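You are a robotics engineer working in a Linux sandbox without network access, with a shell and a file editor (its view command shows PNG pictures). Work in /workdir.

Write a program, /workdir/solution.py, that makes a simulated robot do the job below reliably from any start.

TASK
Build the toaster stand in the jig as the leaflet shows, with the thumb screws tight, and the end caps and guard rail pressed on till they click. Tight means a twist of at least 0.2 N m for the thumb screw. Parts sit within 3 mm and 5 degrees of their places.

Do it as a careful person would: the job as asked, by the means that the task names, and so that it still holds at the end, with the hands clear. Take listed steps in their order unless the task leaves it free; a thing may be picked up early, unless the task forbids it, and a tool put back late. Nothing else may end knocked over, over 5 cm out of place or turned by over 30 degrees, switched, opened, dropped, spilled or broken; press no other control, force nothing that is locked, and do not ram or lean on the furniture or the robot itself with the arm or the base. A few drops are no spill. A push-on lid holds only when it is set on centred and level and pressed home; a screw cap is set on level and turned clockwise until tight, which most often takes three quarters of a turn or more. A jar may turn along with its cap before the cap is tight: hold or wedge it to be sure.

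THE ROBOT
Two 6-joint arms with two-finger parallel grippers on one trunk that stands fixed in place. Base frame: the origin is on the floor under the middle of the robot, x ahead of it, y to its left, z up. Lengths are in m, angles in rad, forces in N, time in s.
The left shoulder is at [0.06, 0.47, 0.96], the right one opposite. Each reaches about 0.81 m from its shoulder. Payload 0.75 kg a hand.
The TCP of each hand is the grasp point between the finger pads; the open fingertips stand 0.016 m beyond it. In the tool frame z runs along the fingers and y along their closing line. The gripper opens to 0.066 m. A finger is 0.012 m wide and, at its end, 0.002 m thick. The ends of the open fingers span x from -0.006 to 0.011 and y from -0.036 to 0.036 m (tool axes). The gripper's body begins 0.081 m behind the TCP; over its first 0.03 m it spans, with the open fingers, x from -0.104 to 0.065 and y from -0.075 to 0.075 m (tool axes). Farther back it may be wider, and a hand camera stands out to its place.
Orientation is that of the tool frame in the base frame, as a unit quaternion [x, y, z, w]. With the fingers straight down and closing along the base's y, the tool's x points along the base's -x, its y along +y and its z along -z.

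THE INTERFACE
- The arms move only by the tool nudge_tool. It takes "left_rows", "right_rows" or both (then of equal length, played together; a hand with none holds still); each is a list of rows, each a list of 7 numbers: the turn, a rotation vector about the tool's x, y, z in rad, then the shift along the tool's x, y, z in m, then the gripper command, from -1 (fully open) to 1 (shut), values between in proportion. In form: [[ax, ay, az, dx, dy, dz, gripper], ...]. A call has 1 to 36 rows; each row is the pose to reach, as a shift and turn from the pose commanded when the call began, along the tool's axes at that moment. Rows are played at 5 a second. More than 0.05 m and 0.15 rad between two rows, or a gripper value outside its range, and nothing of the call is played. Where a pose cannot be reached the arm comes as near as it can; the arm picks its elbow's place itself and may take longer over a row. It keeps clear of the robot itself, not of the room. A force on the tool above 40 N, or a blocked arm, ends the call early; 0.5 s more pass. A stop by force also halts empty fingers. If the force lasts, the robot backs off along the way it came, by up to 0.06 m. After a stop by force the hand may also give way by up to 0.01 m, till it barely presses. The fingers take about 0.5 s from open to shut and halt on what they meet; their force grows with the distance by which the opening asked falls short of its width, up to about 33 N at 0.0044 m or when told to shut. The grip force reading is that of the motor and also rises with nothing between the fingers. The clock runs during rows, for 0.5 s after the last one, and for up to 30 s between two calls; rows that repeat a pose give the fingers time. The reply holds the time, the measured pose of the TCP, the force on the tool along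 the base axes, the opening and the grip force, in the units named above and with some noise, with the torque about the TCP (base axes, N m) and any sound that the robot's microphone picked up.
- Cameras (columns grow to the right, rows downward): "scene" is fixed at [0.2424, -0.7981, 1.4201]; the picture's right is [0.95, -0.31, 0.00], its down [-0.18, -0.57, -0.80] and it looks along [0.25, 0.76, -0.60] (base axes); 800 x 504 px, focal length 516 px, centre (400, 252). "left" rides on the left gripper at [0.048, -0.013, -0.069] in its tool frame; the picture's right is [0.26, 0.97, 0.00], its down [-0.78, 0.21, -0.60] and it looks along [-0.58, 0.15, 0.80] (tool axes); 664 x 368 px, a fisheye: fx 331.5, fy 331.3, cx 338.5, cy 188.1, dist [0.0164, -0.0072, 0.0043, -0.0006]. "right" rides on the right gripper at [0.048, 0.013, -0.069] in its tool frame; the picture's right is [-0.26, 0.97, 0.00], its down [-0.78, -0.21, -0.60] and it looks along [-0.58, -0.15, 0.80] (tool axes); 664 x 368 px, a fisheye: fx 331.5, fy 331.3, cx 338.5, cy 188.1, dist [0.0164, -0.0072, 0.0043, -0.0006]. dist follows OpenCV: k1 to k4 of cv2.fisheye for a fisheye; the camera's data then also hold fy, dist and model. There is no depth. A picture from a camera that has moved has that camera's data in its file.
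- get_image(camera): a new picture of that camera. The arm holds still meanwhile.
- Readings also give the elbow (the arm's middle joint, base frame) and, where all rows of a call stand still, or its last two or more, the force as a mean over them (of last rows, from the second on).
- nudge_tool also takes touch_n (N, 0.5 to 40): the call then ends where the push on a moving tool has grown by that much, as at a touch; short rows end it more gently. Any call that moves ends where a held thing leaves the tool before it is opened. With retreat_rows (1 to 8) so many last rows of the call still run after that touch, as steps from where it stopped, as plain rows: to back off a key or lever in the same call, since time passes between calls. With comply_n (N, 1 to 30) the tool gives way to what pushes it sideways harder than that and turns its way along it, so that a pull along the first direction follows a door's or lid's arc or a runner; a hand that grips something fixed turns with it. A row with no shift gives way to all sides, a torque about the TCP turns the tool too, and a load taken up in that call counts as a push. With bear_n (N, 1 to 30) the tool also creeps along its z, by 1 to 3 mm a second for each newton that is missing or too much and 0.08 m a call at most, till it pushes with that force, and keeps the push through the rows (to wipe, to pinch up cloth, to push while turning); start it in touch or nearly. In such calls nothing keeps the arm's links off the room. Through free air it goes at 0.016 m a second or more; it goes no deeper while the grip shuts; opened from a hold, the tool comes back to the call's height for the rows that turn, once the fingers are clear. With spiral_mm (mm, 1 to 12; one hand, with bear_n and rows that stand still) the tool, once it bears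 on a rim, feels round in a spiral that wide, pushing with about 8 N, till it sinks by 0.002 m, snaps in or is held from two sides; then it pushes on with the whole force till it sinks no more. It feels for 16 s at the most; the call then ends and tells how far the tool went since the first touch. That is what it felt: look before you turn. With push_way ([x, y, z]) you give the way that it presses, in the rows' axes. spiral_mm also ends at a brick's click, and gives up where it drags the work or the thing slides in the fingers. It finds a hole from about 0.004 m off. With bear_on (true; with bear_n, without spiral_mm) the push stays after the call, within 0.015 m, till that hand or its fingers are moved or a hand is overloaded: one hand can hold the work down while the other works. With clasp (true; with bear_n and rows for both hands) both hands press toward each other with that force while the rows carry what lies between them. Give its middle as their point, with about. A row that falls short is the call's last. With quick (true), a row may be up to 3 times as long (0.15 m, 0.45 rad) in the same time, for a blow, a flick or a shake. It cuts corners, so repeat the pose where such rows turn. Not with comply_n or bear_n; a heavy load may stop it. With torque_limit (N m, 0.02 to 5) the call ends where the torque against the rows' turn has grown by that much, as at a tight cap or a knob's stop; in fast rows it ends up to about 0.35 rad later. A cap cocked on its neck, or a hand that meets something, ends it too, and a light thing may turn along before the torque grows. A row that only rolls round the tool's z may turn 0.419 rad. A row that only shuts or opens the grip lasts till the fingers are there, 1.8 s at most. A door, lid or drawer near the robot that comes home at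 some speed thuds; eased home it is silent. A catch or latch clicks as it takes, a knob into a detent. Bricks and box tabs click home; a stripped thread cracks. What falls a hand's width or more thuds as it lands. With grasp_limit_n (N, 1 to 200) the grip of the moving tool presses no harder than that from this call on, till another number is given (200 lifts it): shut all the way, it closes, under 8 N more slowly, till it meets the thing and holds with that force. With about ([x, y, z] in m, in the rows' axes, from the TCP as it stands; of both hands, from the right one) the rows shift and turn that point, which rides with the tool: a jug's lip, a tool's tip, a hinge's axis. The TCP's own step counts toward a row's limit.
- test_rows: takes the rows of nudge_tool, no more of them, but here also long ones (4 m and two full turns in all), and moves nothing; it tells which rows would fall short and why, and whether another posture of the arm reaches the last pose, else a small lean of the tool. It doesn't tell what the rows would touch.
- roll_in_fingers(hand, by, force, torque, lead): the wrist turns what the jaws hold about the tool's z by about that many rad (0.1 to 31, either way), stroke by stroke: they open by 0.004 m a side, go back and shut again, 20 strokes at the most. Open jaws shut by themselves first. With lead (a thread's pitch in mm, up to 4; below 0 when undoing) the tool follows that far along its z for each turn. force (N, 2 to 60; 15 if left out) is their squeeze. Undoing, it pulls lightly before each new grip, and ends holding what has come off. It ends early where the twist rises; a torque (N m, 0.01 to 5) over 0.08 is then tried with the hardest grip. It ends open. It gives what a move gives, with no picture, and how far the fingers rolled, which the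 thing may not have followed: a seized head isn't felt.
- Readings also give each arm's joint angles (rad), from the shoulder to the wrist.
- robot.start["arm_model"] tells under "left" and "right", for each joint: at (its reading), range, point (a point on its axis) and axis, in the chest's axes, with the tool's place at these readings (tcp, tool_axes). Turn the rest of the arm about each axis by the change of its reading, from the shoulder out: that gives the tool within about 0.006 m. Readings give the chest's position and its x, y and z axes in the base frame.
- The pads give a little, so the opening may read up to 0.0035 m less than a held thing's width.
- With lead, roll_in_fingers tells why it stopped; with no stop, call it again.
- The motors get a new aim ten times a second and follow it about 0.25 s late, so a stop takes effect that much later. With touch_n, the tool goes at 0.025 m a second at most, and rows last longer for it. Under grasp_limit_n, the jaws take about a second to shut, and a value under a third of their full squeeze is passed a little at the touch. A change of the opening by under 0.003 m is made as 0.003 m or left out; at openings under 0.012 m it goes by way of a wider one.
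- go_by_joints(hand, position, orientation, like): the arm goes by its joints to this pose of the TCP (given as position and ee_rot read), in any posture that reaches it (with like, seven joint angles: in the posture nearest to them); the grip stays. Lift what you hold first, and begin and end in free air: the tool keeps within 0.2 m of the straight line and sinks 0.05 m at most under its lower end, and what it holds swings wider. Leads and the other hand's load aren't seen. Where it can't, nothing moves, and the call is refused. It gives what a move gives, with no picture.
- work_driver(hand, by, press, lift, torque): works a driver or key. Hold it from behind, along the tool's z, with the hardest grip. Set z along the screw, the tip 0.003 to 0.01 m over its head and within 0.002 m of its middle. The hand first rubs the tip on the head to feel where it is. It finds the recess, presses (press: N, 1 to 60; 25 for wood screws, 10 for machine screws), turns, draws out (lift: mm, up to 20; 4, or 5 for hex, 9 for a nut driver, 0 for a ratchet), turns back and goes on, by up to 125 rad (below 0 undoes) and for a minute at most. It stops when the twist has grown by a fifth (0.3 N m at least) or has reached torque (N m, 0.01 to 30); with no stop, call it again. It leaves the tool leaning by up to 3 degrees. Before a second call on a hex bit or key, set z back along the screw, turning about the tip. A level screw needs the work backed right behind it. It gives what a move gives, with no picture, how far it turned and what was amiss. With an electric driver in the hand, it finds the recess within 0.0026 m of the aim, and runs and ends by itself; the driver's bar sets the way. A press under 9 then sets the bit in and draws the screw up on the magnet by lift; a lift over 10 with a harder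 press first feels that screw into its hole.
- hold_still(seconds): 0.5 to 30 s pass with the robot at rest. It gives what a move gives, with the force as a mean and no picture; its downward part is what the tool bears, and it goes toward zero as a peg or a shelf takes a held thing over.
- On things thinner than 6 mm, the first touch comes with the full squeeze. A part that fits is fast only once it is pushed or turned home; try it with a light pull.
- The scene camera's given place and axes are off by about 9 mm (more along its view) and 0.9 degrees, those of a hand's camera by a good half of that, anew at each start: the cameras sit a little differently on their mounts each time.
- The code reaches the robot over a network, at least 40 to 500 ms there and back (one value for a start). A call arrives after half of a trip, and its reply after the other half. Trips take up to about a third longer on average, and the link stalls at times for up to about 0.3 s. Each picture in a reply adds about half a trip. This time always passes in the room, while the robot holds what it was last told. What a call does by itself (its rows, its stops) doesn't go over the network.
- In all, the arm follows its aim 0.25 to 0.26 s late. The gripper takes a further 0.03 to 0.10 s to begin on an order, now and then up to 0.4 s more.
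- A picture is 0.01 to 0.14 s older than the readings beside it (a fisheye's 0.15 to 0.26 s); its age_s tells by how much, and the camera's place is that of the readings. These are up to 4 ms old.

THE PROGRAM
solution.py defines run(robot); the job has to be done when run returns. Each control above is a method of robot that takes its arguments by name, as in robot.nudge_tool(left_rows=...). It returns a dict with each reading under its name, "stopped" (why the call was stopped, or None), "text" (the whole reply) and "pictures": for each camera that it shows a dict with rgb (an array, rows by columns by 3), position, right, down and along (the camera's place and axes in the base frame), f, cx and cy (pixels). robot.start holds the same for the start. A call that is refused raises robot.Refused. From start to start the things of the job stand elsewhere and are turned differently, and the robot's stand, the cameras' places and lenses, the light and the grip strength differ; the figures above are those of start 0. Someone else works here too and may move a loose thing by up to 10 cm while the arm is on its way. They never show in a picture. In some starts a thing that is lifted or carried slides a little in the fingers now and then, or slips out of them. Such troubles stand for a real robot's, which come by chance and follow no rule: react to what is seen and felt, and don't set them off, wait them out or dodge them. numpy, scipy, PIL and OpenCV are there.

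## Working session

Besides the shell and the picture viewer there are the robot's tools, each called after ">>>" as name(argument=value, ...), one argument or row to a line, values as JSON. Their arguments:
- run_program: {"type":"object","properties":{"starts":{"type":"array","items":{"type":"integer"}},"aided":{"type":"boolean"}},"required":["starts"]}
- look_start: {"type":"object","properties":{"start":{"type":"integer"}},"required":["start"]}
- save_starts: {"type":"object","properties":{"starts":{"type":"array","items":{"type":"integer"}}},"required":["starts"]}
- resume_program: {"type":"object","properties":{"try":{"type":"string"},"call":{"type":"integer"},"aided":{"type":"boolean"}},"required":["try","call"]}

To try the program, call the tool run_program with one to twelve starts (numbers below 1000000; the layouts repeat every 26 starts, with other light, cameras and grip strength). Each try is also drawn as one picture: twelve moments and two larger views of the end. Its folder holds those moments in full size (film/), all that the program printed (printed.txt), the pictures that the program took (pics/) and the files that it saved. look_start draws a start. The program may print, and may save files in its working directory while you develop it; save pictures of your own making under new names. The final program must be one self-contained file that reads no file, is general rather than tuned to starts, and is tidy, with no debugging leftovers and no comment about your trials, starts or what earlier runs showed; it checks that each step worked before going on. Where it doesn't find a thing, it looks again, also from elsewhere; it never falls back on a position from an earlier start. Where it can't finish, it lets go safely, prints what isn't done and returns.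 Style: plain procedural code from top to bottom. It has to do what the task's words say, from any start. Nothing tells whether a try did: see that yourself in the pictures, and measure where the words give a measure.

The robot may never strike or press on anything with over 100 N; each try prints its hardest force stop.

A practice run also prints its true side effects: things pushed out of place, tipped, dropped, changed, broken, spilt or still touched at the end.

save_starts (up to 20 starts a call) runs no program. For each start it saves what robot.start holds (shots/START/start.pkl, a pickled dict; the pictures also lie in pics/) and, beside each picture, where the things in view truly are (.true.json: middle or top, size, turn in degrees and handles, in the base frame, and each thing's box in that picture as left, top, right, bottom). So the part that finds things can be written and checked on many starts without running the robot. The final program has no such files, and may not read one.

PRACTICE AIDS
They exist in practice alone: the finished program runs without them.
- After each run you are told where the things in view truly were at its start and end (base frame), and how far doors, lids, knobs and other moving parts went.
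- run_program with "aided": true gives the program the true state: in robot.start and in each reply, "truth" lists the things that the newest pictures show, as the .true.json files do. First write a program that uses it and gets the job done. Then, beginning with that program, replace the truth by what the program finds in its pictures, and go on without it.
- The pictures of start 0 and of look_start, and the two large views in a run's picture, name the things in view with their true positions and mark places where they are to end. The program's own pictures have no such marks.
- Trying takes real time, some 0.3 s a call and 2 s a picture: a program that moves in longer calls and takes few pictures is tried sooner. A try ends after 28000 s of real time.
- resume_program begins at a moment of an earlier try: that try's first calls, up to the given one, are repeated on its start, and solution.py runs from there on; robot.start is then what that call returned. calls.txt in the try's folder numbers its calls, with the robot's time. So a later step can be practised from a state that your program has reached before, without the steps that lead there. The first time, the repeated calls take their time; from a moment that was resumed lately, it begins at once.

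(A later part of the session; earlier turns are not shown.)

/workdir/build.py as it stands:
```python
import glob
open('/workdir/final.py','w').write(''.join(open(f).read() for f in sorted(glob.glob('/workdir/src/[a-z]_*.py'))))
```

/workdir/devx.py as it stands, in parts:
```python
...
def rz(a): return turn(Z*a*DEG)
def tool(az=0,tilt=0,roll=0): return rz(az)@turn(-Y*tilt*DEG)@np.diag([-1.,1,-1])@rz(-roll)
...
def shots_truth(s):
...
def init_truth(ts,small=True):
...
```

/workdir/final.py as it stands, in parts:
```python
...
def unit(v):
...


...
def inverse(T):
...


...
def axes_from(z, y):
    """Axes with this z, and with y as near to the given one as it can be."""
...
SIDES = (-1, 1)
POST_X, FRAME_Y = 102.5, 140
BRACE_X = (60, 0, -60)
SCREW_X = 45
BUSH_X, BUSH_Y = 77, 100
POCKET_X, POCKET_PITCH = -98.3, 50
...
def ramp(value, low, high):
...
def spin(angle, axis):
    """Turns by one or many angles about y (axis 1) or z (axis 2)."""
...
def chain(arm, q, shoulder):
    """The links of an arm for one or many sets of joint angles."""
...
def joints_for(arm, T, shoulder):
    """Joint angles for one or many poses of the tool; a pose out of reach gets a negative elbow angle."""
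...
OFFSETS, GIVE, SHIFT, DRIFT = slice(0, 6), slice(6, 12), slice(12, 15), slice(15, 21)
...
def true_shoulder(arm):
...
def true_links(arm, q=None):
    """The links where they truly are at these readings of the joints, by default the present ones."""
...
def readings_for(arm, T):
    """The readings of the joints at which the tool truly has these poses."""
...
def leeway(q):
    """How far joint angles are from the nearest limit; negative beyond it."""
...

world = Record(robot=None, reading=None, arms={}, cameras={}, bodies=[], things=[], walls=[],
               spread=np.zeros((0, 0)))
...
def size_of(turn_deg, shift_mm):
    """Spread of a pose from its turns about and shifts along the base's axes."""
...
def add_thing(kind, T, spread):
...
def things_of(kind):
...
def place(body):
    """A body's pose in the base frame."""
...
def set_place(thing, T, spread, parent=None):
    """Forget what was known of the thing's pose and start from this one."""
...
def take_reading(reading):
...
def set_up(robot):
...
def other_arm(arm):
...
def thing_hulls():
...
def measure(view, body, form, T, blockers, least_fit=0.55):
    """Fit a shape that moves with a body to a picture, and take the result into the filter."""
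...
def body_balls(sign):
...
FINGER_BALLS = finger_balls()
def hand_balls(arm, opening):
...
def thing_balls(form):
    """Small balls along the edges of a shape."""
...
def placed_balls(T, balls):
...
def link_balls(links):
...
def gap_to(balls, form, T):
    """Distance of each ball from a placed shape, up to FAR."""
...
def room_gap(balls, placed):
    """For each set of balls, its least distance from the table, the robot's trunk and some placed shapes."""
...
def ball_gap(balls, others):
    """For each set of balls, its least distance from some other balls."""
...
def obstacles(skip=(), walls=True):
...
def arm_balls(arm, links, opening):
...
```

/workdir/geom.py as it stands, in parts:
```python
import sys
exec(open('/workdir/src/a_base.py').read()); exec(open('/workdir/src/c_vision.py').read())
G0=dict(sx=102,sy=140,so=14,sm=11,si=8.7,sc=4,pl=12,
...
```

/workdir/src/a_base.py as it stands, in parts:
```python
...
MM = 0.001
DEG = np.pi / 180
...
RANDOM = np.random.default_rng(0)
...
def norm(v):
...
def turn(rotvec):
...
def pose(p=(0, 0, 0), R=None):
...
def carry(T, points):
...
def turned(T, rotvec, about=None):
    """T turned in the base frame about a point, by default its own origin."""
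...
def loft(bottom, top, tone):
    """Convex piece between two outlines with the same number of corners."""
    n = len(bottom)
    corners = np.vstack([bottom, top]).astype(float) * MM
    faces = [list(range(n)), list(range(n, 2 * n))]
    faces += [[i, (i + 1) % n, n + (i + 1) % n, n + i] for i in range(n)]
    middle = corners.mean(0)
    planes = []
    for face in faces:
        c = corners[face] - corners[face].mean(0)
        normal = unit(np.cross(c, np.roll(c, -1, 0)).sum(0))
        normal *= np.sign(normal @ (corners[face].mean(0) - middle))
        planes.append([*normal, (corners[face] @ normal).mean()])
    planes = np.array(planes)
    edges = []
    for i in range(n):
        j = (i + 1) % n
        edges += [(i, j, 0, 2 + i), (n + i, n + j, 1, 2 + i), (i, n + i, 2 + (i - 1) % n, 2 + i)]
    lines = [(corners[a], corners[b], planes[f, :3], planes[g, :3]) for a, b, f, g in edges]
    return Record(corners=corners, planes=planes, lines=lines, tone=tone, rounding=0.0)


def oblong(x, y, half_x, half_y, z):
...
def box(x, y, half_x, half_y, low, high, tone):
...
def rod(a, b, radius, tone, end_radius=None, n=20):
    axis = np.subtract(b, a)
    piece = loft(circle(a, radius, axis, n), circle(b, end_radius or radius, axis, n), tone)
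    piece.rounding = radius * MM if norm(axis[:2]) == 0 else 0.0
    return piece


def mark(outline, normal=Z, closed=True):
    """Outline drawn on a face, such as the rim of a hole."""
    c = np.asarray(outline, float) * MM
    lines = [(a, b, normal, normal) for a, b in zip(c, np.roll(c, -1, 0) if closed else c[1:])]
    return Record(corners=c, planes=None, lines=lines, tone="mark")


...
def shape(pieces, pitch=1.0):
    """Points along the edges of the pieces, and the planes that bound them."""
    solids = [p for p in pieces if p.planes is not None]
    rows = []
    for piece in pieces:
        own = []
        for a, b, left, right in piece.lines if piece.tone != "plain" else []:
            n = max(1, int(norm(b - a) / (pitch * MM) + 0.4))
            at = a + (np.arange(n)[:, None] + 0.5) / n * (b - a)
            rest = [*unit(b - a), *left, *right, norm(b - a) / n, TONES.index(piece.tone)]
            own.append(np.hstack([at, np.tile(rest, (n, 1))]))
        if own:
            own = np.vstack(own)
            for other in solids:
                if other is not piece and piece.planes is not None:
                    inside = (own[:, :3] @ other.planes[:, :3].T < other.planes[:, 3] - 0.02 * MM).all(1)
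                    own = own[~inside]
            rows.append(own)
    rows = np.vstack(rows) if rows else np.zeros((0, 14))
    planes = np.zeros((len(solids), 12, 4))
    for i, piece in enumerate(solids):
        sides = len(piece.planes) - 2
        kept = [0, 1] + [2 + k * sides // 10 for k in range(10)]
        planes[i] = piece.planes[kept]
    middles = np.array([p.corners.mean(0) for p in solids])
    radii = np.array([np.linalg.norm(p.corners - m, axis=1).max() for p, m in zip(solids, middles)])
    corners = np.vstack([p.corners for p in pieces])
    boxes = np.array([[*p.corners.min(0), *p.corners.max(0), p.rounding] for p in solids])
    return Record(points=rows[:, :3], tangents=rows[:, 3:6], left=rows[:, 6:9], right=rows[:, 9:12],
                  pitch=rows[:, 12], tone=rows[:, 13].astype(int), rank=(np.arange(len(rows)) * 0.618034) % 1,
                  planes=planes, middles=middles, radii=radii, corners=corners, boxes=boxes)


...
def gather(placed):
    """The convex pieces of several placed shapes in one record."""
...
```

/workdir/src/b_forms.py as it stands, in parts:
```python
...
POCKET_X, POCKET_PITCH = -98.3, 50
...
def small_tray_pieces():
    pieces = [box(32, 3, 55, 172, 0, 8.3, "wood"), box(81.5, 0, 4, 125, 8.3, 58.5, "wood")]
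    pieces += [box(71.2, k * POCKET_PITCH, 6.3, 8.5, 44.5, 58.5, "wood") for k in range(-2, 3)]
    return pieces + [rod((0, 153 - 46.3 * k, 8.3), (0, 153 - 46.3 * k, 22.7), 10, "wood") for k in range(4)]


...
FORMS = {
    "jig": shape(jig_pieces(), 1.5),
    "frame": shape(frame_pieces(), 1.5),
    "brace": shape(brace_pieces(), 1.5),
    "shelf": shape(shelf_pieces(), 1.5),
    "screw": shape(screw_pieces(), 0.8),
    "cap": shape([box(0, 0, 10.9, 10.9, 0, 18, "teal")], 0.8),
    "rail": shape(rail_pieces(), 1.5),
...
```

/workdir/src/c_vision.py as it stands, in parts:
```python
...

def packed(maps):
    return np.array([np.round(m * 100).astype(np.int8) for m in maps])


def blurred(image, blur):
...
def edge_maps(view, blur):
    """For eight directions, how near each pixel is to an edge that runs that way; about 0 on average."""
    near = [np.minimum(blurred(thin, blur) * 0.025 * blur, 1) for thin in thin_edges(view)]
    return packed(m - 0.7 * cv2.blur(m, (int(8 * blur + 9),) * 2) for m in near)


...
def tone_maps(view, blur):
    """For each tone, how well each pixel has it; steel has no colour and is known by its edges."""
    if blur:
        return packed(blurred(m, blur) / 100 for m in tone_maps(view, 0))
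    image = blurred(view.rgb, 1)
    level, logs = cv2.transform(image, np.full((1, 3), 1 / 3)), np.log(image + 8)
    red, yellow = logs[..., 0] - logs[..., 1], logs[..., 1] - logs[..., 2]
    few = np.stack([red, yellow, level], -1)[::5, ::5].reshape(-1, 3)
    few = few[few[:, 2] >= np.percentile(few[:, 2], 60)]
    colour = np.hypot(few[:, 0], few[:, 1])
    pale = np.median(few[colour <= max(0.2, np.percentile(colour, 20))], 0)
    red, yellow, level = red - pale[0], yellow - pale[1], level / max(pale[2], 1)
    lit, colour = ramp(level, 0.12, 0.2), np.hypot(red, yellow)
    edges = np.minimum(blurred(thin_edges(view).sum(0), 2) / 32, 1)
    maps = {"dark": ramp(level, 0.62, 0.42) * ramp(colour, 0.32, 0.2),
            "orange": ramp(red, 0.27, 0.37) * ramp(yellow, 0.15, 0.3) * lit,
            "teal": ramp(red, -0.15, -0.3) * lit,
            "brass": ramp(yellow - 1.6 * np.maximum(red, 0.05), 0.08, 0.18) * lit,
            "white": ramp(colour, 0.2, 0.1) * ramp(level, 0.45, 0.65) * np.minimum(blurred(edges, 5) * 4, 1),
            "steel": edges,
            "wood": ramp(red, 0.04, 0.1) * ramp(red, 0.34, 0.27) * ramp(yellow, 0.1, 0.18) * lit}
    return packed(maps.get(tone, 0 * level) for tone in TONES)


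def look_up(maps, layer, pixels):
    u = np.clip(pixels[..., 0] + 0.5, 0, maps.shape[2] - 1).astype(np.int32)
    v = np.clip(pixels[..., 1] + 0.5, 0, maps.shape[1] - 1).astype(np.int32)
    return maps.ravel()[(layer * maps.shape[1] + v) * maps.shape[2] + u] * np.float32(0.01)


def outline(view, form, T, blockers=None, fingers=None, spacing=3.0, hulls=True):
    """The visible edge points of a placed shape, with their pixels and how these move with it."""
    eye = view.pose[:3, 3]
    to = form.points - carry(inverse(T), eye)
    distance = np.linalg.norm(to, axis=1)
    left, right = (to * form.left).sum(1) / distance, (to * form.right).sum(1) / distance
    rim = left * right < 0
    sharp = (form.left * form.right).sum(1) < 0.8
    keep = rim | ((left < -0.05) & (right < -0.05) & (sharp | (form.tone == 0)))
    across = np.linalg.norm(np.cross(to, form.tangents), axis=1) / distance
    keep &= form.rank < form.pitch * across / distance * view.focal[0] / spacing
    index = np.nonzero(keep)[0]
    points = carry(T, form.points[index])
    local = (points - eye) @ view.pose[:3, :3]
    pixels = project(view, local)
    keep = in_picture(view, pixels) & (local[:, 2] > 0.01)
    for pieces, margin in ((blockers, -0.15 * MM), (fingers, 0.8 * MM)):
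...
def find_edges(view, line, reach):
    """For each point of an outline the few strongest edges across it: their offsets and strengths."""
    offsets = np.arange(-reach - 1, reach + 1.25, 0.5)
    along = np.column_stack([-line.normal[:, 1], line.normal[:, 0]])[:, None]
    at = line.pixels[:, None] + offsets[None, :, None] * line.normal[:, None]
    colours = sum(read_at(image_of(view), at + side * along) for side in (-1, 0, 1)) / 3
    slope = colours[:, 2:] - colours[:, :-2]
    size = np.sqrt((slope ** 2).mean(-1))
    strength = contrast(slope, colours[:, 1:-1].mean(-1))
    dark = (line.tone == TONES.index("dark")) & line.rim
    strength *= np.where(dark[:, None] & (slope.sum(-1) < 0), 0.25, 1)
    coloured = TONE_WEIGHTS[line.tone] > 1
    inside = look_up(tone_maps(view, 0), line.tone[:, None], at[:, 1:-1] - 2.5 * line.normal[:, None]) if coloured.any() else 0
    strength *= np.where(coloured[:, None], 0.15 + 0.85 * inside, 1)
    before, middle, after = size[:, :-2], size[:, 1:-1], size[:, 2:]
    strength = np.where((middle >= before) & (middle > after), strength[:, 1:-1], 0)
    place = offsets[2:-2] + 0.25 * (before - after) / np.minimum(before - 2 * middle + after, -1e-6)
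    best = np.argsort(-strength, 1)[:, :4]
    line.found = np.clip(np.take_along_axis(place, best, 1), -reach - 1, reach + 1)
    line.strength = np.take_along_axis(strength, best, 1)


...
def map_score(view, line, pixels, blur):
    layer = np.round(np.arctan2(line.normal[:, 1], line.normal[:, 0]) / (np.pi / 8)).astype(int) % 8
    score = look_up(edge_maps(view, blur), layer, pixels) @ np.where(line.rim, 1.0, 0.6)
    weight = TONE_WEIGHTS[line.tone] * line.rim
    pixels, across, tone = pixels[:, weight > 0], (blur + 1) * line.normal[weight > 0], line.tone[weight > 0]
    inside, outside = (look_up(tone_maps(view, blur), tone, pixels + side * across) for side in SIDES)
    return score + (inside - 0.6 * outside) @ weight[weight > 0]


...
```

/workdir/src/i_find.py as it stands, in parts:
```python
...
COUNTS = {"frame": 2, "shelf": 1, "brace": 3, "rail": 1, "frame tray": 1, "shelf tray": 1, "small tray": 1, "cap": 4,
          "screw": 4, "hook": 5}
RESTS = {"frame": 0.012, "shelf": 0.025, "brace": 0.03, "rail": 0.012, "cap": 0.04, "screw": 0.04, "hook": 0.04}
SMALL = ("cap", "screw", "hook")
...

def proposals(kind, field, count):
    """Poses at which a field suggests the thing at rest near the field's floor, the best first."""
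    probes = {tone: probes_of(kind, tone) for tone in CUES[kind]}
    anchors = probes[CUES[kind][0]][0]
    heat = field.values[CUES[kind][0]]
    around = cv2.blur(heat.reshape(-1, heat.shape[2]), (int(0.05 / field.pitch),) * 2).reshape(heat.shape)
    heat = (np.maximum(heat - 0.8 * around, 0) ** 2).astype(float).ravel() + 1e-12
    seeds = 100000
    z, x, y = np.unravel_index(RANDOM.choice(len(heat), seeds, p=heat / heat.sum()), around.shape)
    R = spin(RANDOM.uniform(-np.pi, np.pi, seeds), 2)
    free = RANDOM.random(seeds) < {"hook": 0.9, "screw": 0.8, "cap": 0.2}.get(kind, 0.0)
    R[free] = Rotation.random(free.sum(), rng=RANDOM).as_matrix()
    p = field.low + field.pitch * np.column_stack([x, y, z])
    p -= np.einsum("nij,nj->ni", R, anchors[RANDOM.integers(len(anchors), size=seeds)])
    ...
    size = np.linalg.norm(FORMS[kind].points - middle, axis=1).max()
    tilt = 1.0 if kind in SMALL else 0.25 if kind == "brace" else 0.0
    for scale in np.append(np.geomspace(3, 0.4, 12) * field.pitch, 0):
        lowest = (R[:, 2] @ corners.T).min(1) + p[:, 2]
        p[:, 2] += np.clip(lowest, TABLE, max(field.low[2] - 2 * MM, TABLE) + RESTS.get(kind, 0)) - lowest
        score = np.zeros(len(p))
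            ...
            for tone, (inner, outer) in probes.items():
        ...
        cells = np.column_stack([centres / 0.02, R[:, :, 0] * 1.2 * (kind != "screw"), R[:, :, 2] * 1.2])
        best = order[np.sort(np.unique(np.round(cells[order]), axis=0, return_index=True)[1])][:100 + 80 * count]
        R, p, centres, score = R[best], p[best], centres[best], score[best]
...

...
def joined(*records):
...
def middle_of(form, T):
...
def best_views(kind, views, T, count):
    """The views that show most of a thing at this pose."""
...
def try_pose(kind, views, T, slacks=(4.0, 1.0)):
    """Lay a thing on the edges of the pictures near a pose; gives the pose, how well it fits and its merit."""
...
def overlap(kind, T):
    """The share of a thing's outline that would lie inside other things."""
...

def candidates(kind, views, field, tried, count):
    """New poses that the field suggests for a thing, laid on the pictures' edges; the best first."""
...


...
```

```bash
cd /workdir && python - <<'E'
p='src/a_base.py';s=open(p).read()
s=s.replace('''    return Record(corners=corners, planes=planes, lines=lines, tone=tone, rounding=0.0)''','''    return Record(corners=corners, planes=planes, lines=lines, tone=tone, rounding=0.0, smooth=False)''')
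s=s.replace('''    piece.rounding = radius * MM if norm(axis[:2]) == 0 else 0.0
''','''    piece.rounding, piece.smooth = radius * MM if norm(axis[:2]) == 0 else 0.0, True
''')
s=s.replace('''lines=lines, tone="mark")''','''lines=lines, tone="mark", smooth=False)''')
s=s.replace('''TONES.index(piece.tone)]
''','''TONES.index(piece.tone), piece.smooth]
''').replace('np.zeros((0, 14))','np.zeros((0, 15))')
s=s.replace('''                  pitch=rows[:, 12], tone=rows[:, 13].astype(int), rank=(np.arange(len(rows)) * 0.618034) % 1,
                  planes=planes, middles=middles, radii=radii, corners=corners, boxes=boxes)''','''                  pitch=rows[:, 12], tone=rows[:, 13].astype(int), smooth=rows[:, 14] > 0,
                  rank=(np.arange(len(rows)) * 0.618034) % 1, planes=planes, middles=middles, radii=radii,
                  corners=corners, boxes=boxes)''')
open(p,'w').write(s)
p='src/b_forms.py';s=open(p).read()
s=s.replace('''shape([box(0, 0, 10.9, 10.9, 0, 18, "teal")], 0.8)''','''shape([box(0, 0, 10.9, 10.9, 0, 18, "teal"), mark(oblong(0, 0, 8, 8, 0), -Z)], 0.8)''')
s=s.replace('box(32, 3, 55, 172, 0, 8.3, "wood")','box(32, 0, 55, 175, 0, 8.3, "wood")')
open(p,'w').write(s)
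p='src/c_vision.py';s=open(p).read()
s=s.replace('''    sharp = (form.left * form.right).sum(1) < 0.8
    keep = rim | ((left < -0.05) & (right < -0.05) & (sharp | (form.tone == 0)))''','''    keep = rim | ((left < -0.05) & (right < -0.05) & ~form.smooth)''')
s=s.replace('> 70e6','> 100e6')
s=s.replace('''def packed(maps):
    return np.array([np.round(m * 100).astype(np.int8) for m in maps])
''','''def packed(maps, blur=0):
    """Maps in hundredths; blurred ones need only every second pixel."""
    return np.array([np.round((m[::2, ::2] if blur > 1 else m) * 100).astype(np.int8) for m in maps])
''')
s=s.replace('''    return packed(m - 0.7 * cv2.blur(m, (int(8 * blur + 9),) * 2) for m in near)''','''    return packed((m - 0.7 * cv2.blur(m, (int(8 * blur + 9),) * 2) for m in near), blur)''')
s=s.replace('''        return packed(blurred(m, blur) / 100 for m in tone_maps(view, 0))''','''        return packed((blurred(m, blur) / 100 for m in tone_maps(view, 0)), blur)''')
s=s.replace('''def look_up(maps, layer, pixels):
    u =''','''def look_up(make, view, blur, layer, pixels):
    maps, pixels = make(view, blur), pixels / 2 if blur > 1 else pixels
    u =''')
s=s.replace('look_up(tone_maps(view, 0), line.tone','look_up(tone_maps, view, 0, line.tone').replace('look_up(edge_maps(view, blur), layer','look_up(edge_maps, view, blur, layer').replace('look_up(tone_maps(view, blur), tone,','look_up(tone_maps, view, blur, tone,')
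open(p,'w').write(s)
p='src/i_find.py';s=open(p).read()
s=s.replace('''def proposals(kind, field, count):''','''def proposals(kind, field):''').replace('[:100 + 80 * count]','[:200]')
s=s.replace('''    R = spin(RANDOM.uniform(-np.pi, np.pi, seeds), 2)
    free = RANDOM.random(seeds) < {"hook": 0.9, "screw": 0.8, "cap": 0.2}.get(kind, 0.0)
    R[free] = Rotation.random(free.sum(), rng=RANDOM).as_matrix()
''','''    rests = np.array(RESTS.get(kind, [np.eye(3)]))
    R = spin(RANDOM.uniform(-np.pi, np.pi, seeds), 2) @ rests[RANDOM.integers(len(rests), size=seeds)]
    if kind in ("hook", "screw"):
        R[::2] = Rotation.random(seeds // 2, rng=RANDOM).as_matrix()
''')
s=s.replace('seeds = 100000','seeds = 60000')
s=s.replace('''+ RESTS.get(kind, 0))''','''+ RAISED.get(kind, 0))''')
s=s.replace('''RESTS = {"frame"''','''RESTS = {"hook": [np.eye(3), turn(np.pi * X), turn(83 * DEG * X), turn(-83 * DEG * X)],
         "screw": [np.eye(3), turn(np.pi * X), turn(69 * DEG * X)]}
RAISED = {"frame"''')
s=s.replace('''    tilt = 1.0 if kind in SMALL else 0.25 if kind == "brace" else 0.0''','''    tilt = {"hook": 0.7, "screw": 0.7, "cap": 0.2, "brace": 0.25}.get(kind, 0.0)''')
s=s[:s.index('def candidates(kind')]+'''def seats_of(kind):
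    """Where the small tray has places for things of a kind."""
    seats = {"cap": [(0, -32 - 42 * k, 8.5) for k in range(4)], "screw": [(0, 153 - 46.3 * k, 22.8) for k in range(4)],
             "hook": [(71.2, k * POCKET_PITCH, 58.6) for k in range(-2, 3)]}.get(kind, [])
    return [place(tray) @ pose(np.multiply(seat, MM)) for tray in things_of("small tray") for seat in seats]


def variants(kind, T):
    """Poses in which a thing looks much as in this one."""
    if kind in ("frame", "shelf"):
        return [T @ pose(R=turn(np.pi * Z))]
    if "tray" in kind:
        return [turned(T, np.pi * Z, middle_of(FORMS[kind], T))]
    if kind == "cap":
        quarters = [X, -X, Y, -Y, 2 * X]
        return [turned(T, T[:3, :3] @ axis * np.pi / 2, middle_of(FORMS[kind], T)) for axis in quarters]
    return []


def rough_score(kind, views, T, blockers):
    """How well a pose, or one within some millimetres of it, lies on the pictures' edges."""
    pieces, score = joined(gather([(FORMS[kind], T)]), blockers), 0
    shifts = 2.5 * MM * np.array(list(itertools.product((0, -1, 1), repeat=3)))
    for view in views:
        line = outline(view, FORMS[kind], T, pieces, view.hulls, 5)
        score += map_score(view, line, line.pixels + np.tensordot(shifts, line.slope, (1, 2)), 2) - 0.15 * len(line.index)
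    return np.max(score)


def best_pose(kind, views, poses, count):
    """Of several poses of a thing at one place, the one that fits the pictures best."""
    views, blockers = best_views(kind, views, poses[0], 4), thing_hulls()
    poses = sorted(poses, key=lambda T: -rough_score(kind, views, T, blockers) + 200 * overlap(kind, T))
    best = max((try_pose(kind, views, T) for T in poses[:count]), key=lambda each: each.merit)
    return max([best] + [try_pose(kind, views, T, (2, 1)) for T in variants(kind, best.pose)], key=lambda each: each.merit)


def blank(field, form, T):
    """Take a thing out of a field."""
    hot = np.flatnonzero(np.maximum.reduce(list(field.values.values())) > 0.15)
    z, x, y = np.unravel_index(hot, next(iter(field.values.values())).shape)
    balls = np.column_stack([field.low + field.pitch * np.column_stack([x, y, z]), 0 * x])
    for part in np.array_split(np.arange(len(hot)), len(hot) // 20000 + 1):
        inside = hot[part][gap_to(balls[part], form, T) < max(2 * field.pitch, 4 * MM)]
        for values in field.values.values():
            values.ravel()[inside] = 0.1


def next_find(kind, views, field):
    """The thing that the field suggests most, laid on the pictures' edges; None if it suggests nothing."""
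    suggested = [(T, score) for T, score in proposals(kind, field)[:80] if score > 0.08 and overlap(kind, T) < 0.3]
    if not suggested:
        return None
    head = FORMS[kind].middles[0] if kind in SMALL else FORMS[kind].points.mean(0)
    poses = [T for T, _ in suggested]
    poses = [T for T in seats_of(kind) + poses if norm(carry(T, head) - carry(poses[0], head)) < 0.016]
    found = best_pose(kind, views, poses[:40 if kind in SMALL else 6], {"hook": 4, "screw": 3}.get(kind, 1))
    found.score, found.good = suggested[0][1], found.fit > 0.62 and overlap(kind, found.pose) < 0.15
    blank(field, FORMS[kind], found.pose if found.good else suggested[0][0])
    return found


def take_in(kind, views, field):
    """Add the missing things of a kind to what is known, as far as they are found; gives the doubtful finds."""
    doubtful = []
    while len(things_of(kind)) < COUNTS[kind] and len(doubtful) < 3:
        found = next_find(kind, views, field)
        if found is None:
            break
        if DEBUG: DEBUG(kind, found, found.good)
        if not found.good:
            doubtful.append(found)
            continue
        level = 3 if kind in SMALL else 1 if kind == "brace" else 0.3
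        thing = add_thing(kind, found.pose, size_of((level, level, 3 if kind in SMALL else 1), 2))
        for view in best_views(kind, views, found.pose, 4):
            measure(view, thing, thing.form, place(thing), thing_hulls())
        take_reading(world.reading)
    return doubtful
DEBUG = None
'''
open(p,'w').write(s)
E
python build.py; (python t10.py 011_start9 -v >/tmp/a.txt &  python t10.py 011_start10 -v >/tmp/b.txt; wait); cat /tmp/a.txt /tmp/b.txt
```

```text
011_start9 3.4s
   * shelf [501.2 269.1 770.6] yaw 91 tilt 0 fit 0.81 score 0.39 merit 672 err 0.7
   * frame [ 485.4 -474.6  851.7] yaw -2 tilt 0 fit 0.74 score 0.44 merit 588 err 1.9
   * frame [ 487.3 -409.8  851. ] yaw -2 tilt 0 fit 0.80 score 0.37 merit 634 err 0.9
   * brace [ 489.8 -310.3  764.5] yaw 179 tilt 0 fit 0.89 score 0.57 merit 263 err 0.6
     brace [673.8 311.5 747.2] yaw 90 tilt 1 fit 0.34 score 0.51 merit -5 err 605.9
   * brace [ 488.6 -354.8  764.1] yaw -2 tilt 4 fit 0.83 score 0.49 merit 222 err 1.0
   * brace [ 490.6 -266.7  764.1] yaw -1 tilt 3 fit 0.83 score 0.43 merit 250 err 0.8
6.2s
   * frame tray [ 488.  -378.4  753.9] yaw -2 tilt 0 fit 0.86 score 0.41 merit 515 err -1.0
   * shelf tray [500.4 297.5 754.8] yaw 1 tilt 0 fit 0.86 score 0.51 merit 291 err -1.0
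   * small tray [333.  -39.  769.7] yaw 1 tilt 0 fit 0.79 score 0.39 merit 561 err -1.0
9.3s
   * rail [498.6 410.2 781.8] yaw 0 tilt 0 fit 0.74 score 0.32 merit 126 err 2.0
11.6s
field 14.8s
   * cap [ 303.3 -156.   758.6] yaw 92 tilt 1 fit 0.83 score 0.73 merit 72 err 84.0
   * cap [ 302.4 -113.8  757.8] yaw 2 tilt 2 fit 0.92 score 0.69 merit 73 err 41.8
   * cap [ 304.8 -198.1  758.3] yaw 1 tilt 1 fit 0.85 score 0.70 merit 61 err 126.2
   * cap [301.3 -71.7 757.7] yaw 2 tilt 2 fit 0.92 score 0.65 merit 66 err 0.8
   * screw [300.6 -25.4 771.2] yaw -1 tilt 3 fit 0.89 score 0.37 merit 56 err 92.4
   * screw [295.7  68.7 769.7] yaw 86 tilt 10 fit 0.79 score 0.35 merit 38 err 3.7
   * screw [299.8  22.2 772. ] yaw 6 tilt 6 fit 0.81 score 0.35 merit 50 err 44.9
   * screw [287.  117.8 777.2] yaw 101 tilt 53 fit 0.72 score 0.34 merit 28 err 14.0
22.5s
field 26.0s
   * hook [ 350.4 -170.   754.5] yaw -178 tilt 83 fit 0.80 score 0.48 merit 122 err 0.8
   * hook [335.6 -18.6 757. ] yaw 84 tilt 89 fit 0.80 score 0.44 merit 143 err 2.4
   * hook [ 360.2 -138.2  784.6] yaw 0 tilt 2 fit 0.86 score 0.32 merit 129 err 1.3
     hook [376.3 118.5 760. ] yaw 90 tilt 92 fit 0.61 score 0.29 merit 84 err 6.2
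     hook [ 474.7 -211.   778.8] yaw -5 tilt 166 fit 0.47 score 0.28 merit 18 err 132.6
     hook [ 335.8 -267.2  766.5] yaw -95 tilt 170 fit 0.42 score 0.27 merit 5 err 99.1
33.3s
[('hook', 3)]
329.828 MB
011_start10 3.8s
   * shelf [472.2  72.8 770.7] yaw 90 tilt 0 fit 0.75 score 0.43 merit 737 err 1.3
   * frame [ 466.7 -676.4  852. ] yaw -0 tilt 0 fit 0.76 score 0.45 merit 588 err 2.2
   * frame [ 467.2 -611.   852.7] yaw -0 tilt 0 fit 0.79 score 0.42 merit 757 err 2.1
   * brace [ 468.5 -467.8  766.1] yaw -0 tilt 1 fit 0.89 score 0.62 merit 287 err 2.1
   * brace [ 467.6 -555.8  766.3] yaw -0 tilt 0 fit 0.86 score 0.60 merit 269 err 2.3
     brace [409.4   4.2 751.1] yaw 166 tilt 2 fit 0.52 score 0.54 merit 20 err 476.0
   * brace [ 468.  -512.1  765.8] yaw -0 tilt 2 fit 0.90 score 0.51 merit 282 err 1.8
6.9s
   * frame tray [ 467.2 -580.1  754.1] yaw -0 tilt 0 fit 0.89 score 0.48 merit 527 err -1.0
   * shelf tray [472.2 102.2 754.8] yaw -0 tilt 0 fit 0.86 score 0.49 merit 264 err -1.0
   * small tray [ 342.1 -239.4  769.6] yaw -0 tilt 0 fit 0.76 score 0.37 merit 468 err -1.0
10.4s
   * rail [472.5 216.3 782. ] yaw 0 tilt 0 fit 0.82 score 0.31 merit 136 err 1.7
12.9s
field 16.7s
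   * cap [ 310.2 -312.9  758.9] yaw -90 tilt 0 fit 0.77 score 0.73 merit 56 err 40.9
   * cap [ 310.4 -270.5  759.1] yaw -90 tilt 2 fit 0.75 score 0.73 merit 47 err 2.0
   * cap [ 310.5 -354.8  758.9] yaw 1 tilt 2 fit 0.86 score 0.70 merit 67 err 82.9
   * cap [ 322.6 -430.1  751.7] yaw 17 tilt 90 fit 0.78 score 0.61 merit 67 err 158.6
   * screw [ 308.6 -175.2  772.7] yaw 65 tilt 13 fit 0.75 score 0.36 merit 49 err 53.1
   * screw [ 283.5 -129.3  759.6] yaw -41 tilt 108 fit 0.76 score 0.30 merit 62 err 2.3
   * screw [360.3 -65.1 758.1] yaw 156 tilt 101 fit 0.79 score 0.32 merit 81 err 54.4
   * screw [306.5 -51.8 751.3] yaw -110 tilt 69 fit 0.84 score 0.28 merit 53 err 3.0
24.3s
field 28.0s
   * hook [ 357.9 -225.6  755.4] yaw 172 tilt 83 fit 0.87 score 0.50 merit 136 err 2.2
   * hook [ 371.5 -100.9  755. ] yaw -108 tilt 83 fit 0.77 score 0.45 merit 152 err 2.1
   * hook [ 371.8 -402.2  754.8] yaw -170 tilt 82 fit 0.83 score 0.43 merit 148 err 1.7
   * hook [ 366.9 -189.3  785.4] yaw -2 tilt 2 fit 0.81 score 0.34 merit 97 err 1.9
   * hook [ 368.2 -288.9  784.8] yaw -1 tilt 2 fit 0.79 score 0.36 merit 77 err 1.4
34.1s
[]
320.048 MB
```

```bash
cd /workdir && cat build.py
cat > src/j_grasp.py <<'E'


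# ---------------------------------------------------------------- choosing grips

MARGINS = (0.009, 0.005)
BACK_OFF = 0.04
HOLDING_TORQUES = np.array([0.45, 0.2, 0.35])
GRIPS = {}


def pinches(centre, closing, approach, width, tilts, depths, cost=0.0):
    """Grips across a place of a thing (mm), leaning by each tilt about the closing line, either way round."""
    found = []
    for tilt, side, depth in itertools.product(tilts, SIDES, depths):
        R = axes_from(turn(closing * tilt * DEG) @ approach, side * closing)
        found.append((pose((centre - R @ (3, 0, depth)) * MM, R), width * MM, cost + 0.012 * max(depth - 6, 0) ** 2))
    return found


def pinches_of(kind):
    fan, half, ring = range(-90, 91, 10), range(-60, 61, 15), range(-180, 180, 10)
    if kind == "frame":
        top = [pinches((x, 0, 162.5), Y, -Z, 15, fan, [3]) for x in range(-60, 61, 15)]
        return top + [pinches((x, 0, 162.5), Z, y * Y, 15, half, [3], 0.5) for x in (-65, -22, 22, 65) for y in SIDES]
    if kind == "brace":
        return [pinches((x, 0, 0), turn(X * roll * DEG) @ Y, turn(X * roll * DEG) @ -Z,
                        15 * (np.cos(roll * DEG) + abs(np.sin(roll * DEG))), half, [6, 10], 1.0 * (roll != 0))
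                for x in range(-60, 61, 20) for roll in (-55, -45, -35, 0, 35, 45, 55)]
    if kind == "shelf":
        front = [pinches((-97.3, y, 12), X, -Z, 14.6, fan, [10]) for y in (-50, 0, 50)]
        return front + [pinches((-78, y, 9), Z, X, 18, half, [4], 0.5) for y in (-25, 25)]
    if kind == "rail":
        return [pinches((x, 0, 61), turn(X * roll * DEG) @ Y, turn(X * roll * DEG) @ -Z, 6, half, [6])
                for x in range(-60, 61, 30) for roll in range(-90, 91, 15)]
    if kind == "screw":
        return [pinches((0, 0, 21), turn(Z * a * DEG) @ X, -Z, 25.2, range(-180, 180, 10), [6, 10]) for a in range(0, 180, 15)]
    if kind == "cap":
        sides = [pinches((0, 0, 10), axis, -Z, 21.8, ring, [8, 11]) for axis in (X, Y)]
        return sides + [pinches((0, 0, 9), Z, X, 18, range(0, 360, 15), [9], 1.0)]
    head = [pinches((-5, 0, 7), axis, -Z, width, ring, [9, 11, 13]) for axis, width in ((X, 19.2), (Y, 13.8))]
    shank = [pinches((-11, 0, -25), turn(Z * a * DEG) @ X, -Z, 3, range(0, 360, 20), [13], 1.5) for a in range(0, 180, 30)]
    return head + shank + [pinches((-17, 0, -38), Y, Z, 3, range(0, 360, 15), [9], 1.0)]


def grips_of(kind):
    """The poses of the tool on a thing, in the thing's axes, with their widths and how little each is liked."""
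    if kind not in GRIPS:
        tools, widths, costs = map(np.array, zip(*itertools.chain(*pinches_of(kind))))
        clear = np.ones(len(tools), bool)
        for arm, back in itertools.product(world.arms.values(), (0, 0.012, 0.025)):
            balls = hand_at(arm, backed(tools, back), widths + 2 * MARGINS[-1])
            clear &= gap_to(balls.reshape(-1, 4), FORMS[kind], np.eye(4)).reshape(len(tools), -1).min(1) > 1.5 * MM
        GRIPS[kind] = Record(tools=tools[clear], widths=widths[clear], costs=costs[clear])
    return GRIPS[kind]


def backed(T, distance):
    return T @ pose((0, 0, -distance))


def raised(T, height):
    return pose(height * Z) @ T


def hand_at(arm, tools, openings):
    """The balls of a hand for many poses, each with its own opening."""
    balls = placed_balls(tools, hand_balls(arm, 0))
    sides = np.repeat([0.5, -0.5, 0], [len(FINGER_BALLS), len(FINGER_BALLS), len(body_balls(1))])
    balls[..., :3] += sides[:, None] * (tools[:, :3, 1] * openings[:, None])[:, None]
    return balls


def reach_cost(arm, *stages):
    """How hard it is for an arm to pass through poses that lie near each other; infinite if it can't."""
    q = joints_for(arm, np.array(stages), true_shoulder(arm)) - arm.errors[OFFSETS]
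    room = leeway(q).min(0)
    cost = 0.6 * ramp(room, 0.3, 0) ** 2 + 1.2 * ramp(q[0, ..., 2], 1.2, 0.42) ** 2 + 0.5 * ramp(q[0, ..., 4], 0.6, 0.15)
    return np.where((room > 0.04) & (np.ptp(q, axis=0).max(-1) < 1), cost, np.inf)


def weight_cost(thing, poses, grips):
    """How near the thing's weight comes to twisting it out of each grip."""
    lever = (inverse(grips) @ np.append(thing.form.points.mean(0), 1))[..., :3]
    torques = 9.81 * thing.mass * np.cross(lever, (poses @ grips)[..., 2, :3])
    return ((torques / HOLDING_TORQUES) ** 2).sum(-1)


def room_cost(arm, tools, widths, lift, placed):
    """How tight it is for the hand to get to these poses and lift from them, and the margin to open the fingers by."""
    def gap(chosen, poses, openings):
        return np.concatenate([room_gap(hand_at(arm, poses[part], openings[part]), placed)
                               for part in np.array_split(chosen, len(chosen) // 300 + 1)])

    costs, gaps = np.full((len(MARGINS), len(tools)), np.inf), np.full((len(MARGINS), len(tools)), -1.0)
    free = np.arange(len(tools))
    for k in reversed(range(len(MARGINS))):
        gaps[k, free] = gap(free, tools, widths + 2 * MARGINS[k])
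        free = free[gaps[k, free] > 0]
    free = np.nonzero(gaps[-1] > 0)[0]
    if len(free):
        links = chain(arm, joints_for(arm, tools[free], true_shoulder(arm)), true_shoulder(arm))
        others = [room_gap(link_balls(links), placed) - 8 * MM]
        others += [gap(free, backed(tools, back), widths + 2 * MARGINS[-1]) for back in (0.012, 0.025, BACK_OFF)]
        others += [gap(free, raised(tools, share * lift), widths) for share in (0.5, 1)]
        gaps[:, free] = np.minimum(gaps[:, free], np.min(others, 0))
        costs = np.where(gaps > 0.3 * MM, 2.5 * ramp(gaps, 7 * MM, 0) ** 2 + 0.3 * ramp(gaps, 0.025, 0), np.inf)
    costs[-1] += 0.3
    return costs.min(0), np.array(MARGINS)[costs.argmin(0)]


def costs_at(arm, thing, poses, lift, chosen=None):
    """For each pose of a thing and each grip, how hard it is to take it or leave it there, and the fingers' margin."""
    grips = grips_of(thing.kind)
    poses = np.array(poses)[:, None]
    tools = poses @ grips.tools
    costs = reach_cost(arm, tools, raised(tools, lift), backed(tools, BACK_OFF)) + weight_cost(thing, poses, grips.tools)
    if chosen is not None:
        costs[:, ~chosen] = np.inf
    margins, (i, k) = np.zeros(costs.shape), np.nonzero(costs < 9)
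    if len(i):
        keys = np.round(np.column_stack([tools[i, k, :3].reshape(-1, 12), grips.widths[k]]) * 2000 + 0.123)
        _, first, same = np.unique(keys, axis=0, return_index=True, return_inverse=True)
        room, margin = room_cost(arm, tools[i, k][first], grips.widths[k][first], lift, obstacles([thing]))
        margins[i, k] = margin[same]
        costs[i, k] += room[same]
    return np.where(margins > 0, costs, np.inf), margins


def some_of(costs, count):
    """A mixed choice of the cheaper grips, as a mask."""
    chosen = np.zeros(len(costs), bool)
    chosen[np.argsort(costs - RANDOM.gumbel(size=len(costs)))[:count]] = True
    return chosen & np.isfinite(costs)


def grip_number(thing, arm, k, margin):
    grips = grips_of(thing.kind)
    return Record(arm=arm, tool=grips.tools[k], width=grips.widths[k], margin=margin, number=k)


def hands_apart(giver, taker, grips, a, b):
    """For pairs of grips on one thing, how near the two hands come to each other."""
    sets = []
    for arm, chosen in ((giver, a), (taker, b)):
        openings = grips.widths[chosen] + 2 * MARGINS[-1]
        balls = hand_at(arm, grips.tools[chosen], openings - MARGINS[-1])[:, ::2]
        sets.append((balls, hand_at(arm, backed(grips.tools[chosen], 0.015), openings)[:, 1::2]))
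    ours, theirs = (np.concatenate(pair, 1).astype(np.float32) for pair in sets)
    flat = theirs.reshape(-1, 4)
    return np.array([((cdist(flat[:, :3], balls[:, :3]) - balls[:, 3]).min(1) - flat[:, 3]).reshape(len(b), -1).min(1)
                     for balls in ours])


def hand_over_plan(thing, giver, start, end):
    """The cheapest way to pass a thing to the other hand: its cost, both grips' numbers and the pose in the air."""
    taker, grips = other_arm(giver), grips_of(thing.kind)
    a, b = (np.nonzero(some_of(costs, 45))[0] for costs in (start, end))
    if not len(a) or not len(b):
        return np.inf, None, None, None
    gaps = hands_apart(giver, taker, grips, a, b)
    pairs = start[a, None] + end[b] + np.where(gaps > 3 * MM, 2 * ramp(gaps, 0.025, 0) ** 2, np.inf)
    poses = np.tile(np.eye(4), (600, 1, 1, 1))
    lean = RANDOM.normal(size=(600, 3)) * (1, 1, 0) * (0.8 if thing.mass < 0.08 else 0.1)
    poses[:, 0, :3, :3] = Rotation.from_rotvec(lean).as_matrix() @ spin(RANDOM.uniform(-np.pi, np.pi, 600), 2)
    poses[:, 0, :3, 3] = RANDOM.uniform((0.33, -0.15, 0.9), (0.52, 0.15, 1.15), (600, 3))
    poses[:, 0, :3, 3] -= poses[:, 0, :3, :3] @ grips.tools[a, :3, 3].mean(0)
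    poses = poses[room_gap(placed_balls(poses[:, 0], thing_balls(thing.form)), obstacles([thing])) > 0.03]
    ours, theirs = (reach_cost(arm, poses @ tools, backed(poses @ tools, BACK_OFF)) + weight_cost(thing, poses, tools)
                    for arm, tools in ((giver, grips.tools[a]), (taker, grips.tools[b])))
    total = pairs + ours[:, :, None] + theirs[:, None] + 2 * poses[:, :, 2, 3, None] - 2
    for h, i, k in zip(*np.unravel_index(np.argsort(total, None)[:300:3], total.shape)):
        if np.isfinite(total[h, i, k]):
            balls = [arm_balls(arm, true_links(arm, readings_for(arm, poses[h, 0] @ grips.tools[n])), 0.03)
                     for arm, n in ((giver, a[i]), (taker, b[k]))]
            forearms = min(ball_gap(balls[0][-6:], balls[1]), ball_gap(balls[1][-6:], balls[0]))
            if min(forearms, room_gap(np.vstack(balls), obstacles([thing]))) > 0.025:
                return total[h, i, k], a[i], b[k], poses[h, 0]
    return np.inf, None, None, None


def stations_for(thing):
    """Poses in which a small thing can be left on the shelf, to be taken anew."""
    shelves = [shelf for shelf in things_of("shelf") if shelf.done]
    rests = {"cap": [np.eye(3), turn(np.pi / 2 * X), turn(-np.pi / 2 * X), turn(np.pi / 2 * Y), turn(-np.pi / 2 * Y)],
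             "hook": RESTS["hook"][2:], "screw": [turn(69 * DEG * axis) for axis in (X, Y, -X, -Y)]}.get(thing.kind, [])
    poses = []
    for shelf, rest, y, yaw in itertools.product(shelves, rests, (-0.06, 0.06), range(0, 360, 30)):
        T = pose(R=turn(yaw * DEG * Z) @ rest)
        T[:2, 3] = (-0.03, y) - middle_of(thing.form, T)[:2]
        T[2, 3] = 0.004 - carry(T, thing.form.corners)[:, 2].min()
        poses.append(place(shelf) @ T)
    return [T for T in poses if room_gap(placed_balls(T, thing_balls(thing.form)), obstacles([thing, *shelves])) > 0.015]


def plan_move(thing, goals, lift, shunned=()):
    """The first grip and what follows it on the easiest way of a thing to one of its goals, or None."""
    grips, arms = grips_of(thing.kind), list(world.arms.values())
    starts, ends, plans = {}, {}, []
    for arm in arms:
        costs, margins = costs_at(arm, thing, [place(thing)], PICK_LIFTS[thing.kind])
        for grip in shunned:
            if grip.arm is arm:
                costs += 2 * ramp(np.abs(grips.tools - grip.tool)[:, :3, :3].max((1, 2)), 0.6, 0)
        starts[arm.name] = Record(costs=costs[0] + grips.costs, margins=margins[0])
        costs, margins = costs_at(arm, thing, goals, lift)
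        ends[arm.name] = Record(costs=costs.min(0) + 2 * grips.costs, goals=costs.argmin(0), margins=margins)

    def first(arm, k):
        return grip_number(thing, arm, k, starts[arm.name].margins[k])

    def last(arm, k):
        goal = ends[arm.name].goals[k]
        return dict(last=grip_number(thing, arm, k, ends[arm.name].margins[goal, k]), goal=goal)

    for arm in arms:
        total = starts[arm.name].costs + ends[arm.name].costs - grips.costs
        k = total.argmin()
        plans.append(Record(cost=total[k], way="direct", first=first(arm, k), **last(arm, k)))
    for arm in arms if min(plan.cost for plan in plans) > 2.5 else []:
        cost, a, b, T = hand_over_plan(thing, arm, starts[arm.name].costs, ends[other_arm(arm).name].costs)
        if T is not None:
            plans.append(Record(cost=cost + (3 if thing.kind in SMALL else 1.5), way="hand over", first=first(arm, a),
                                between=T, **last(other_arm(arm), b)))
    stations = stations_for(thing) if min(plan.cost for plan in plans) > 2.5 else []
    if stations:
        onward = np.min([(costs_at(arm, thing, stations, 0.03, some_of(ends[arm.name].costs, 25))[0]
                          + ends[arm.name].costs).min(1) for arm in arms], 0)
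        stations = [stations[k] for k in np.argsort(onward)[:30]]
        for arm in arms:
            costs, margins = costs_at(arm, thing, stations, 0.03, some_of(starts[arm.name].costs, 40))
            total = 0.5 * costs + starts[arm.name].costs + np.sort(onward)[:30, None]
            s, k = np.unravel_index(total.argmin(), total.shape)
            plans.append(Record(cost=total[s, k] + 1, way="put down", first=first(arm, k), between=stations[s],
                                last=grip_number(thing, arm, k, margins[s, k])))
    best = min(plans, key=lambda plan: plan.cost)
    return best if np.isfinite(best.cost) else None


PICK_LIFTS = {"frame": 0.04, "brace": 0.035, "shelf": 0.04, "screw": 0.035, "cap": 0.03, "rail": 0.04, "hook": 0.035}
E
cat > src/k_seats.py <<'E'


# ---------------------------------------------------------------- where the parts belong

# For each kind: how deep it sinks from first touch to its seat, and the points of it that have to find their holes.
DEPTHS = {"frame": 0.036, "brace": 0.018, "shelf": 0.012, "screw": 0.012, "cap": 0.015, "rail": 0.013, "hook": 0.0165}
TIPS = {"frame": [(x * POST_X, 0, 0) for x in SIDES], "brace": [(x * 120, 0, -7.5) for x in SIDES],
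        "shelf": [(0, y * FRAME_Y, 0) for y in SIDES], "screw": [(0, 0, -12)], "cap": oblong(0, 0, 8, 8, 0),
        "rail": [(x * BUSH_Y, 0, 0) for x in SIDES], "hook": oblong(0, 0, 2.7, 5.1, -16.5)}
TURNS = {"brace": 2, "rail": 2, "cap": 4, "screw": 24}


def seat(kind, name, base, at, yaw=0):
    """A place for a part on a base thing, in mm and degrees."""
    return Record(kind=kind, name=name, base=base, pose=pose(np.multiply(at, MM), turn(yaw * DEG * Z)), thing=None, pins=None)


def mounted(kind):
    return [each.thing for each in world.seats if each.kind == kind and each.thing]


def seats_for(kind):
    """The places of one step of the leaflet, the farthest from the robot first."""
    jig, names = things_of("jig")[0], {-1: "right", 1: "left"}
    if kind == "frame":
        return [seat(kind, f"{names[y]} side frame", jig, (0, y * FRAME_Y, 12), 90 + 90 * y) for y in (1, -1)]
    frames = sorted(mounted("frame"), key=lambda frame: place(frame)[1, 3])
    if kind == "brace":
        seats = [seat(kind, f"{name} cross brace", jig, (x, 0, 68.5), 90) for name, x in zip(("back", "middle", "front"), BRACE_X)]
        for each, x in zip(seats, BRACE_X):
            each.pins = [(frames[0], (x, 20, 56.5)), (frames[1], (-x, 20, 56.5))]
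        return seats
    if kind == "shelf":
        seats = [seat(kind, "shelf", jig, (0, 0, 182))]
        seats[0].pins = [(frame, (0, 0, 170)) for frame in frames]
        return seats
    corners = [(x, y, f"{row} {names[y]}") for x, row in ((1, "back"), (-1, "front")) for y in SIDES]
    if kind == "cap":
        return [seat(kind, name + " end cap", frames[y > 0], (-y * x * POST_X, 0, 190)) for x, y, name in corners]
    shelf = mounted("shelf")[0]
    if kind == "screw":
        return [seat(kind, name + " thumb screw", shelf, (x * SCREW_X, y * FRAME_Y, 4)) for x, y, name in corners]
    if kind == "rail":
        return [seat(kind, "guard rail", shelf, (BUSH_X, 0, 4), 90)]
    return [seat(kind, f"hook {k + 3}", shelf, (POCKET_X, k * POCKET_PITCH, 18)) for k in range(-2, 3)]


def goal_of(seat, turns=0):
    """The pose of a part in its seat; a part that spans the frames goes by where their pins truly are."""
    T = place(seat.base) @ seat.pose
    if seat.pins:
        a, b = (carry(place(frame), np.multiply(point, MM)) for frame, point in seat.pins)
        T = turned(pose((a + b) / 2, T[:3, :3]), np.cross(place(seat.base)[:3, 1], unit(b - a)))
    return T @ pose(R=turn(2 * np.pi * turns / TURNS.get(seat.kind, 1) * Z))


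def plan_for(thing, seats, shunned=()):
    options = [(seat, turns) for seat in seats for turns in range(TURNS.get(thing.kind, 1))]
    plan = plan_move(thing, [goal_of(*option) for option in options], DEPTHS[thing.kind] + 0.012, shunned)
    if plan and plan.way != "put down":
        plan.seat, plan.turns = options[plan.goal]
    return plan
E
sed -i 's/things=\[\], walls=\[\],/things=[], walls=[], seats=[],/' src/e_world.py
cat > build.py <<'E'
import glob,sys
s=''.join(open(f).read() for f in sorted(glob.glob('/workdir/src/[a-z]_*.py')))
open('/workdir/final.py','w').write(s)
open('/workdir/clean.py','w').write(''.join(l for l in s.splitlines(True) if not l.rstrip().endswith('#D')))
E
sed -i 's/^\(.*DEBUG.*\)$/\1  #D/' src/i_find.py; python build.py
cat > t11.py <<'E'
exec(open('/workdir/final.py').read());exec(open('/workdir/devx.py').read())
def world_of(s):
    class F: start=pickle.load(open(f'/workdir/shots/{s}/start.pkl','rb'))
    set_up(F);world.seats=[];ts=shots_truth(s);init_truth(ts,False);tray=things_of('small tray')[0];sp=size_of(1,1)
    for k in ('cap','screw'):
        for T in seats_of(k): add_thing(k,T,sp)
    for t in ts:
        if t['name']=='utensil hook':
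            R=np.eye(3) if t['tilt']<20 else turn(np.pi*X) if t['tilt']>170 else turn(RANDOM.choice([-1,1])*83*DEG*X)
            R=rz(t['yaw']+90)@R;add_thing('hook',pose(np.array(t['centre'])-R@(-.014,0,-.015),R),sp)
def desc(thing,g,P):
    T=P@g.tool;z=T[:3,2];return '%s t%.0f az%.0f m%.0f %s'%(g.arm.name[0],np.arccos(-z[2])/DEG,np.arctan2(z[1],z[0])/DEG,g.margin/MM,np.round(g.tool[:3,3]/MM).astype(int))
if __name__=='__main__':
  V='-v' in sys.argv
  for s in [int(a) for a in sys.argv[1:] if a[0]!='-']:
    world_of(s);t0=time.time();line=''
    for kind in DEPTHS:
        seats=seats_for(kind);world.seats+=seats;line+=' '+kind+':'
        for _ in seats:
            free=[e for e in seats if not e.thing];todo=[t for t in things_of(kind) if not t.done]
            if not todo: break
            th=todo[0];t=time.time();p=plan_for(th,free if kind=='hook' else free[:1])
            line+=' '+('%s%.1f'%(p.way[0],p.cost) if p else 'XXX')
            if V and p: print(kind,p.way,'%.2f'%p.cost,desc(th,p.first,place(th)),'->',desc(th,p.last,p.between if p.way=='put down' else goal_of(p.seat,p.turns)),'%.1fs'%(time.time()-t))
            e=getattr(p,'seat',free[0]);e.thing=th;th.done=True;set_place(th,goal_of(e),size_of(1,1))
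    print(s,(things_of('jig')[0].pose[:2,3]*1000).astype(int),line,'%.0fs'%(time.time()-t0),flush=True)
E
python t11.py 9 -v
```

```text
import glob
open('/workdir/final.py','w').write(''.join(open(f).read() for f in sorted(glob.glob('/workdir/src/[a-z]_*.py'))))
frame direct 2.47 r t90 az-91 m9 [ 62   3 162] -> r t90 az90 m9 [ 62   3 162] 0.6s
frame direct 0.01 r t20 az-1 m9 [  2   0 166] -> r t20 az0 m9 [  2   0 166] 0.2s
brace direct 5.84 r t35 az89 m5 [37 -6  8] -> r t35 az-0 m9 [37 -6  8] 0.8s
brace direct 2.97 r t30 az179 m9 [ 2  0 10] -> r t30 az90 m9 [ 2  0 10] 1.0s
brace direct 1.22 r t30 az179 m9 [-40   0   7] -> r t30 az90 m9 [-40   0   7] 0.8s
screw direct 0.36 r t30 az90 m9 [ 0 -6 25] -> r t30 az60 m9 [ 0 -6 25] 1.7s
screw direct 0.40 l t50 az-90 m9 [ 0  3 27] -> l t50 az-75 m9 [ 0  3 27] 1.3s
screw direct 0.29 r t20 az90 m9 [ 0 -5 26] -> r t20 az90 m9 [ 0 -5 26] 1.9s
screw direct 0.29 l t30 az-105 m9 [ 1  5 25] -> l t30 az-75 m9 [ 1  5 25] 1.8s
cap direct 2.44 r t40 az0 m5 [-9  0 16] -> r t40 az0 m9 [-9  0 16] 0.3s
cap put down 5.41 l t30 az-90 m9 [ 0  8 18] -> l t60 az-0 m9 [ 0  8 18] 0.9s
cap direct 1.73 r t0 az0 m5 [-3  0 21] -> r t0 az0 m9 [-3  0 21] 0.3s
cap direct 3.19 r t50 az0 m9 [-6  0 19] -> r t50 az90 m9 [-6  0 19] 1.4s
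rail direct 0.31 l t60 az36 m9 [-66  -2  62] -> l t60 az-55 m9 [-66  -2  62] 1.2s
hook put down 7.42 r t47 az92 m9 [-5 12  1] -> r t47 az90 m9 [-5 12  1] 2.4s
hook direct 0.70 r t60 az1 m9 [-11   0  14] -> r t60 az0 m9 [-11   0  14] 1.2s
hook put down 6.23 r t47 az-6 m9 [-5  8 -4] -> r t47 az90 m9 [-5  8 -4] 1.8s
hook hand over 9.48 l t17 az-24 m9 [-11 -12 -30] -> r t90 az0 m9 [-14   0  10] 1.0s
9 [553 -40]  frame: d2.5 d0.0 brace: d5.8 d3.0 d1.2 shelf: XXX screw: d0.4 d0.4 d0.3 d0.3 cap: d2.4 p5.4 d1.7 d3.2 rail: d0.3 hook: p7.4 d0.7 XXX p6.2 h9.5 22s
```

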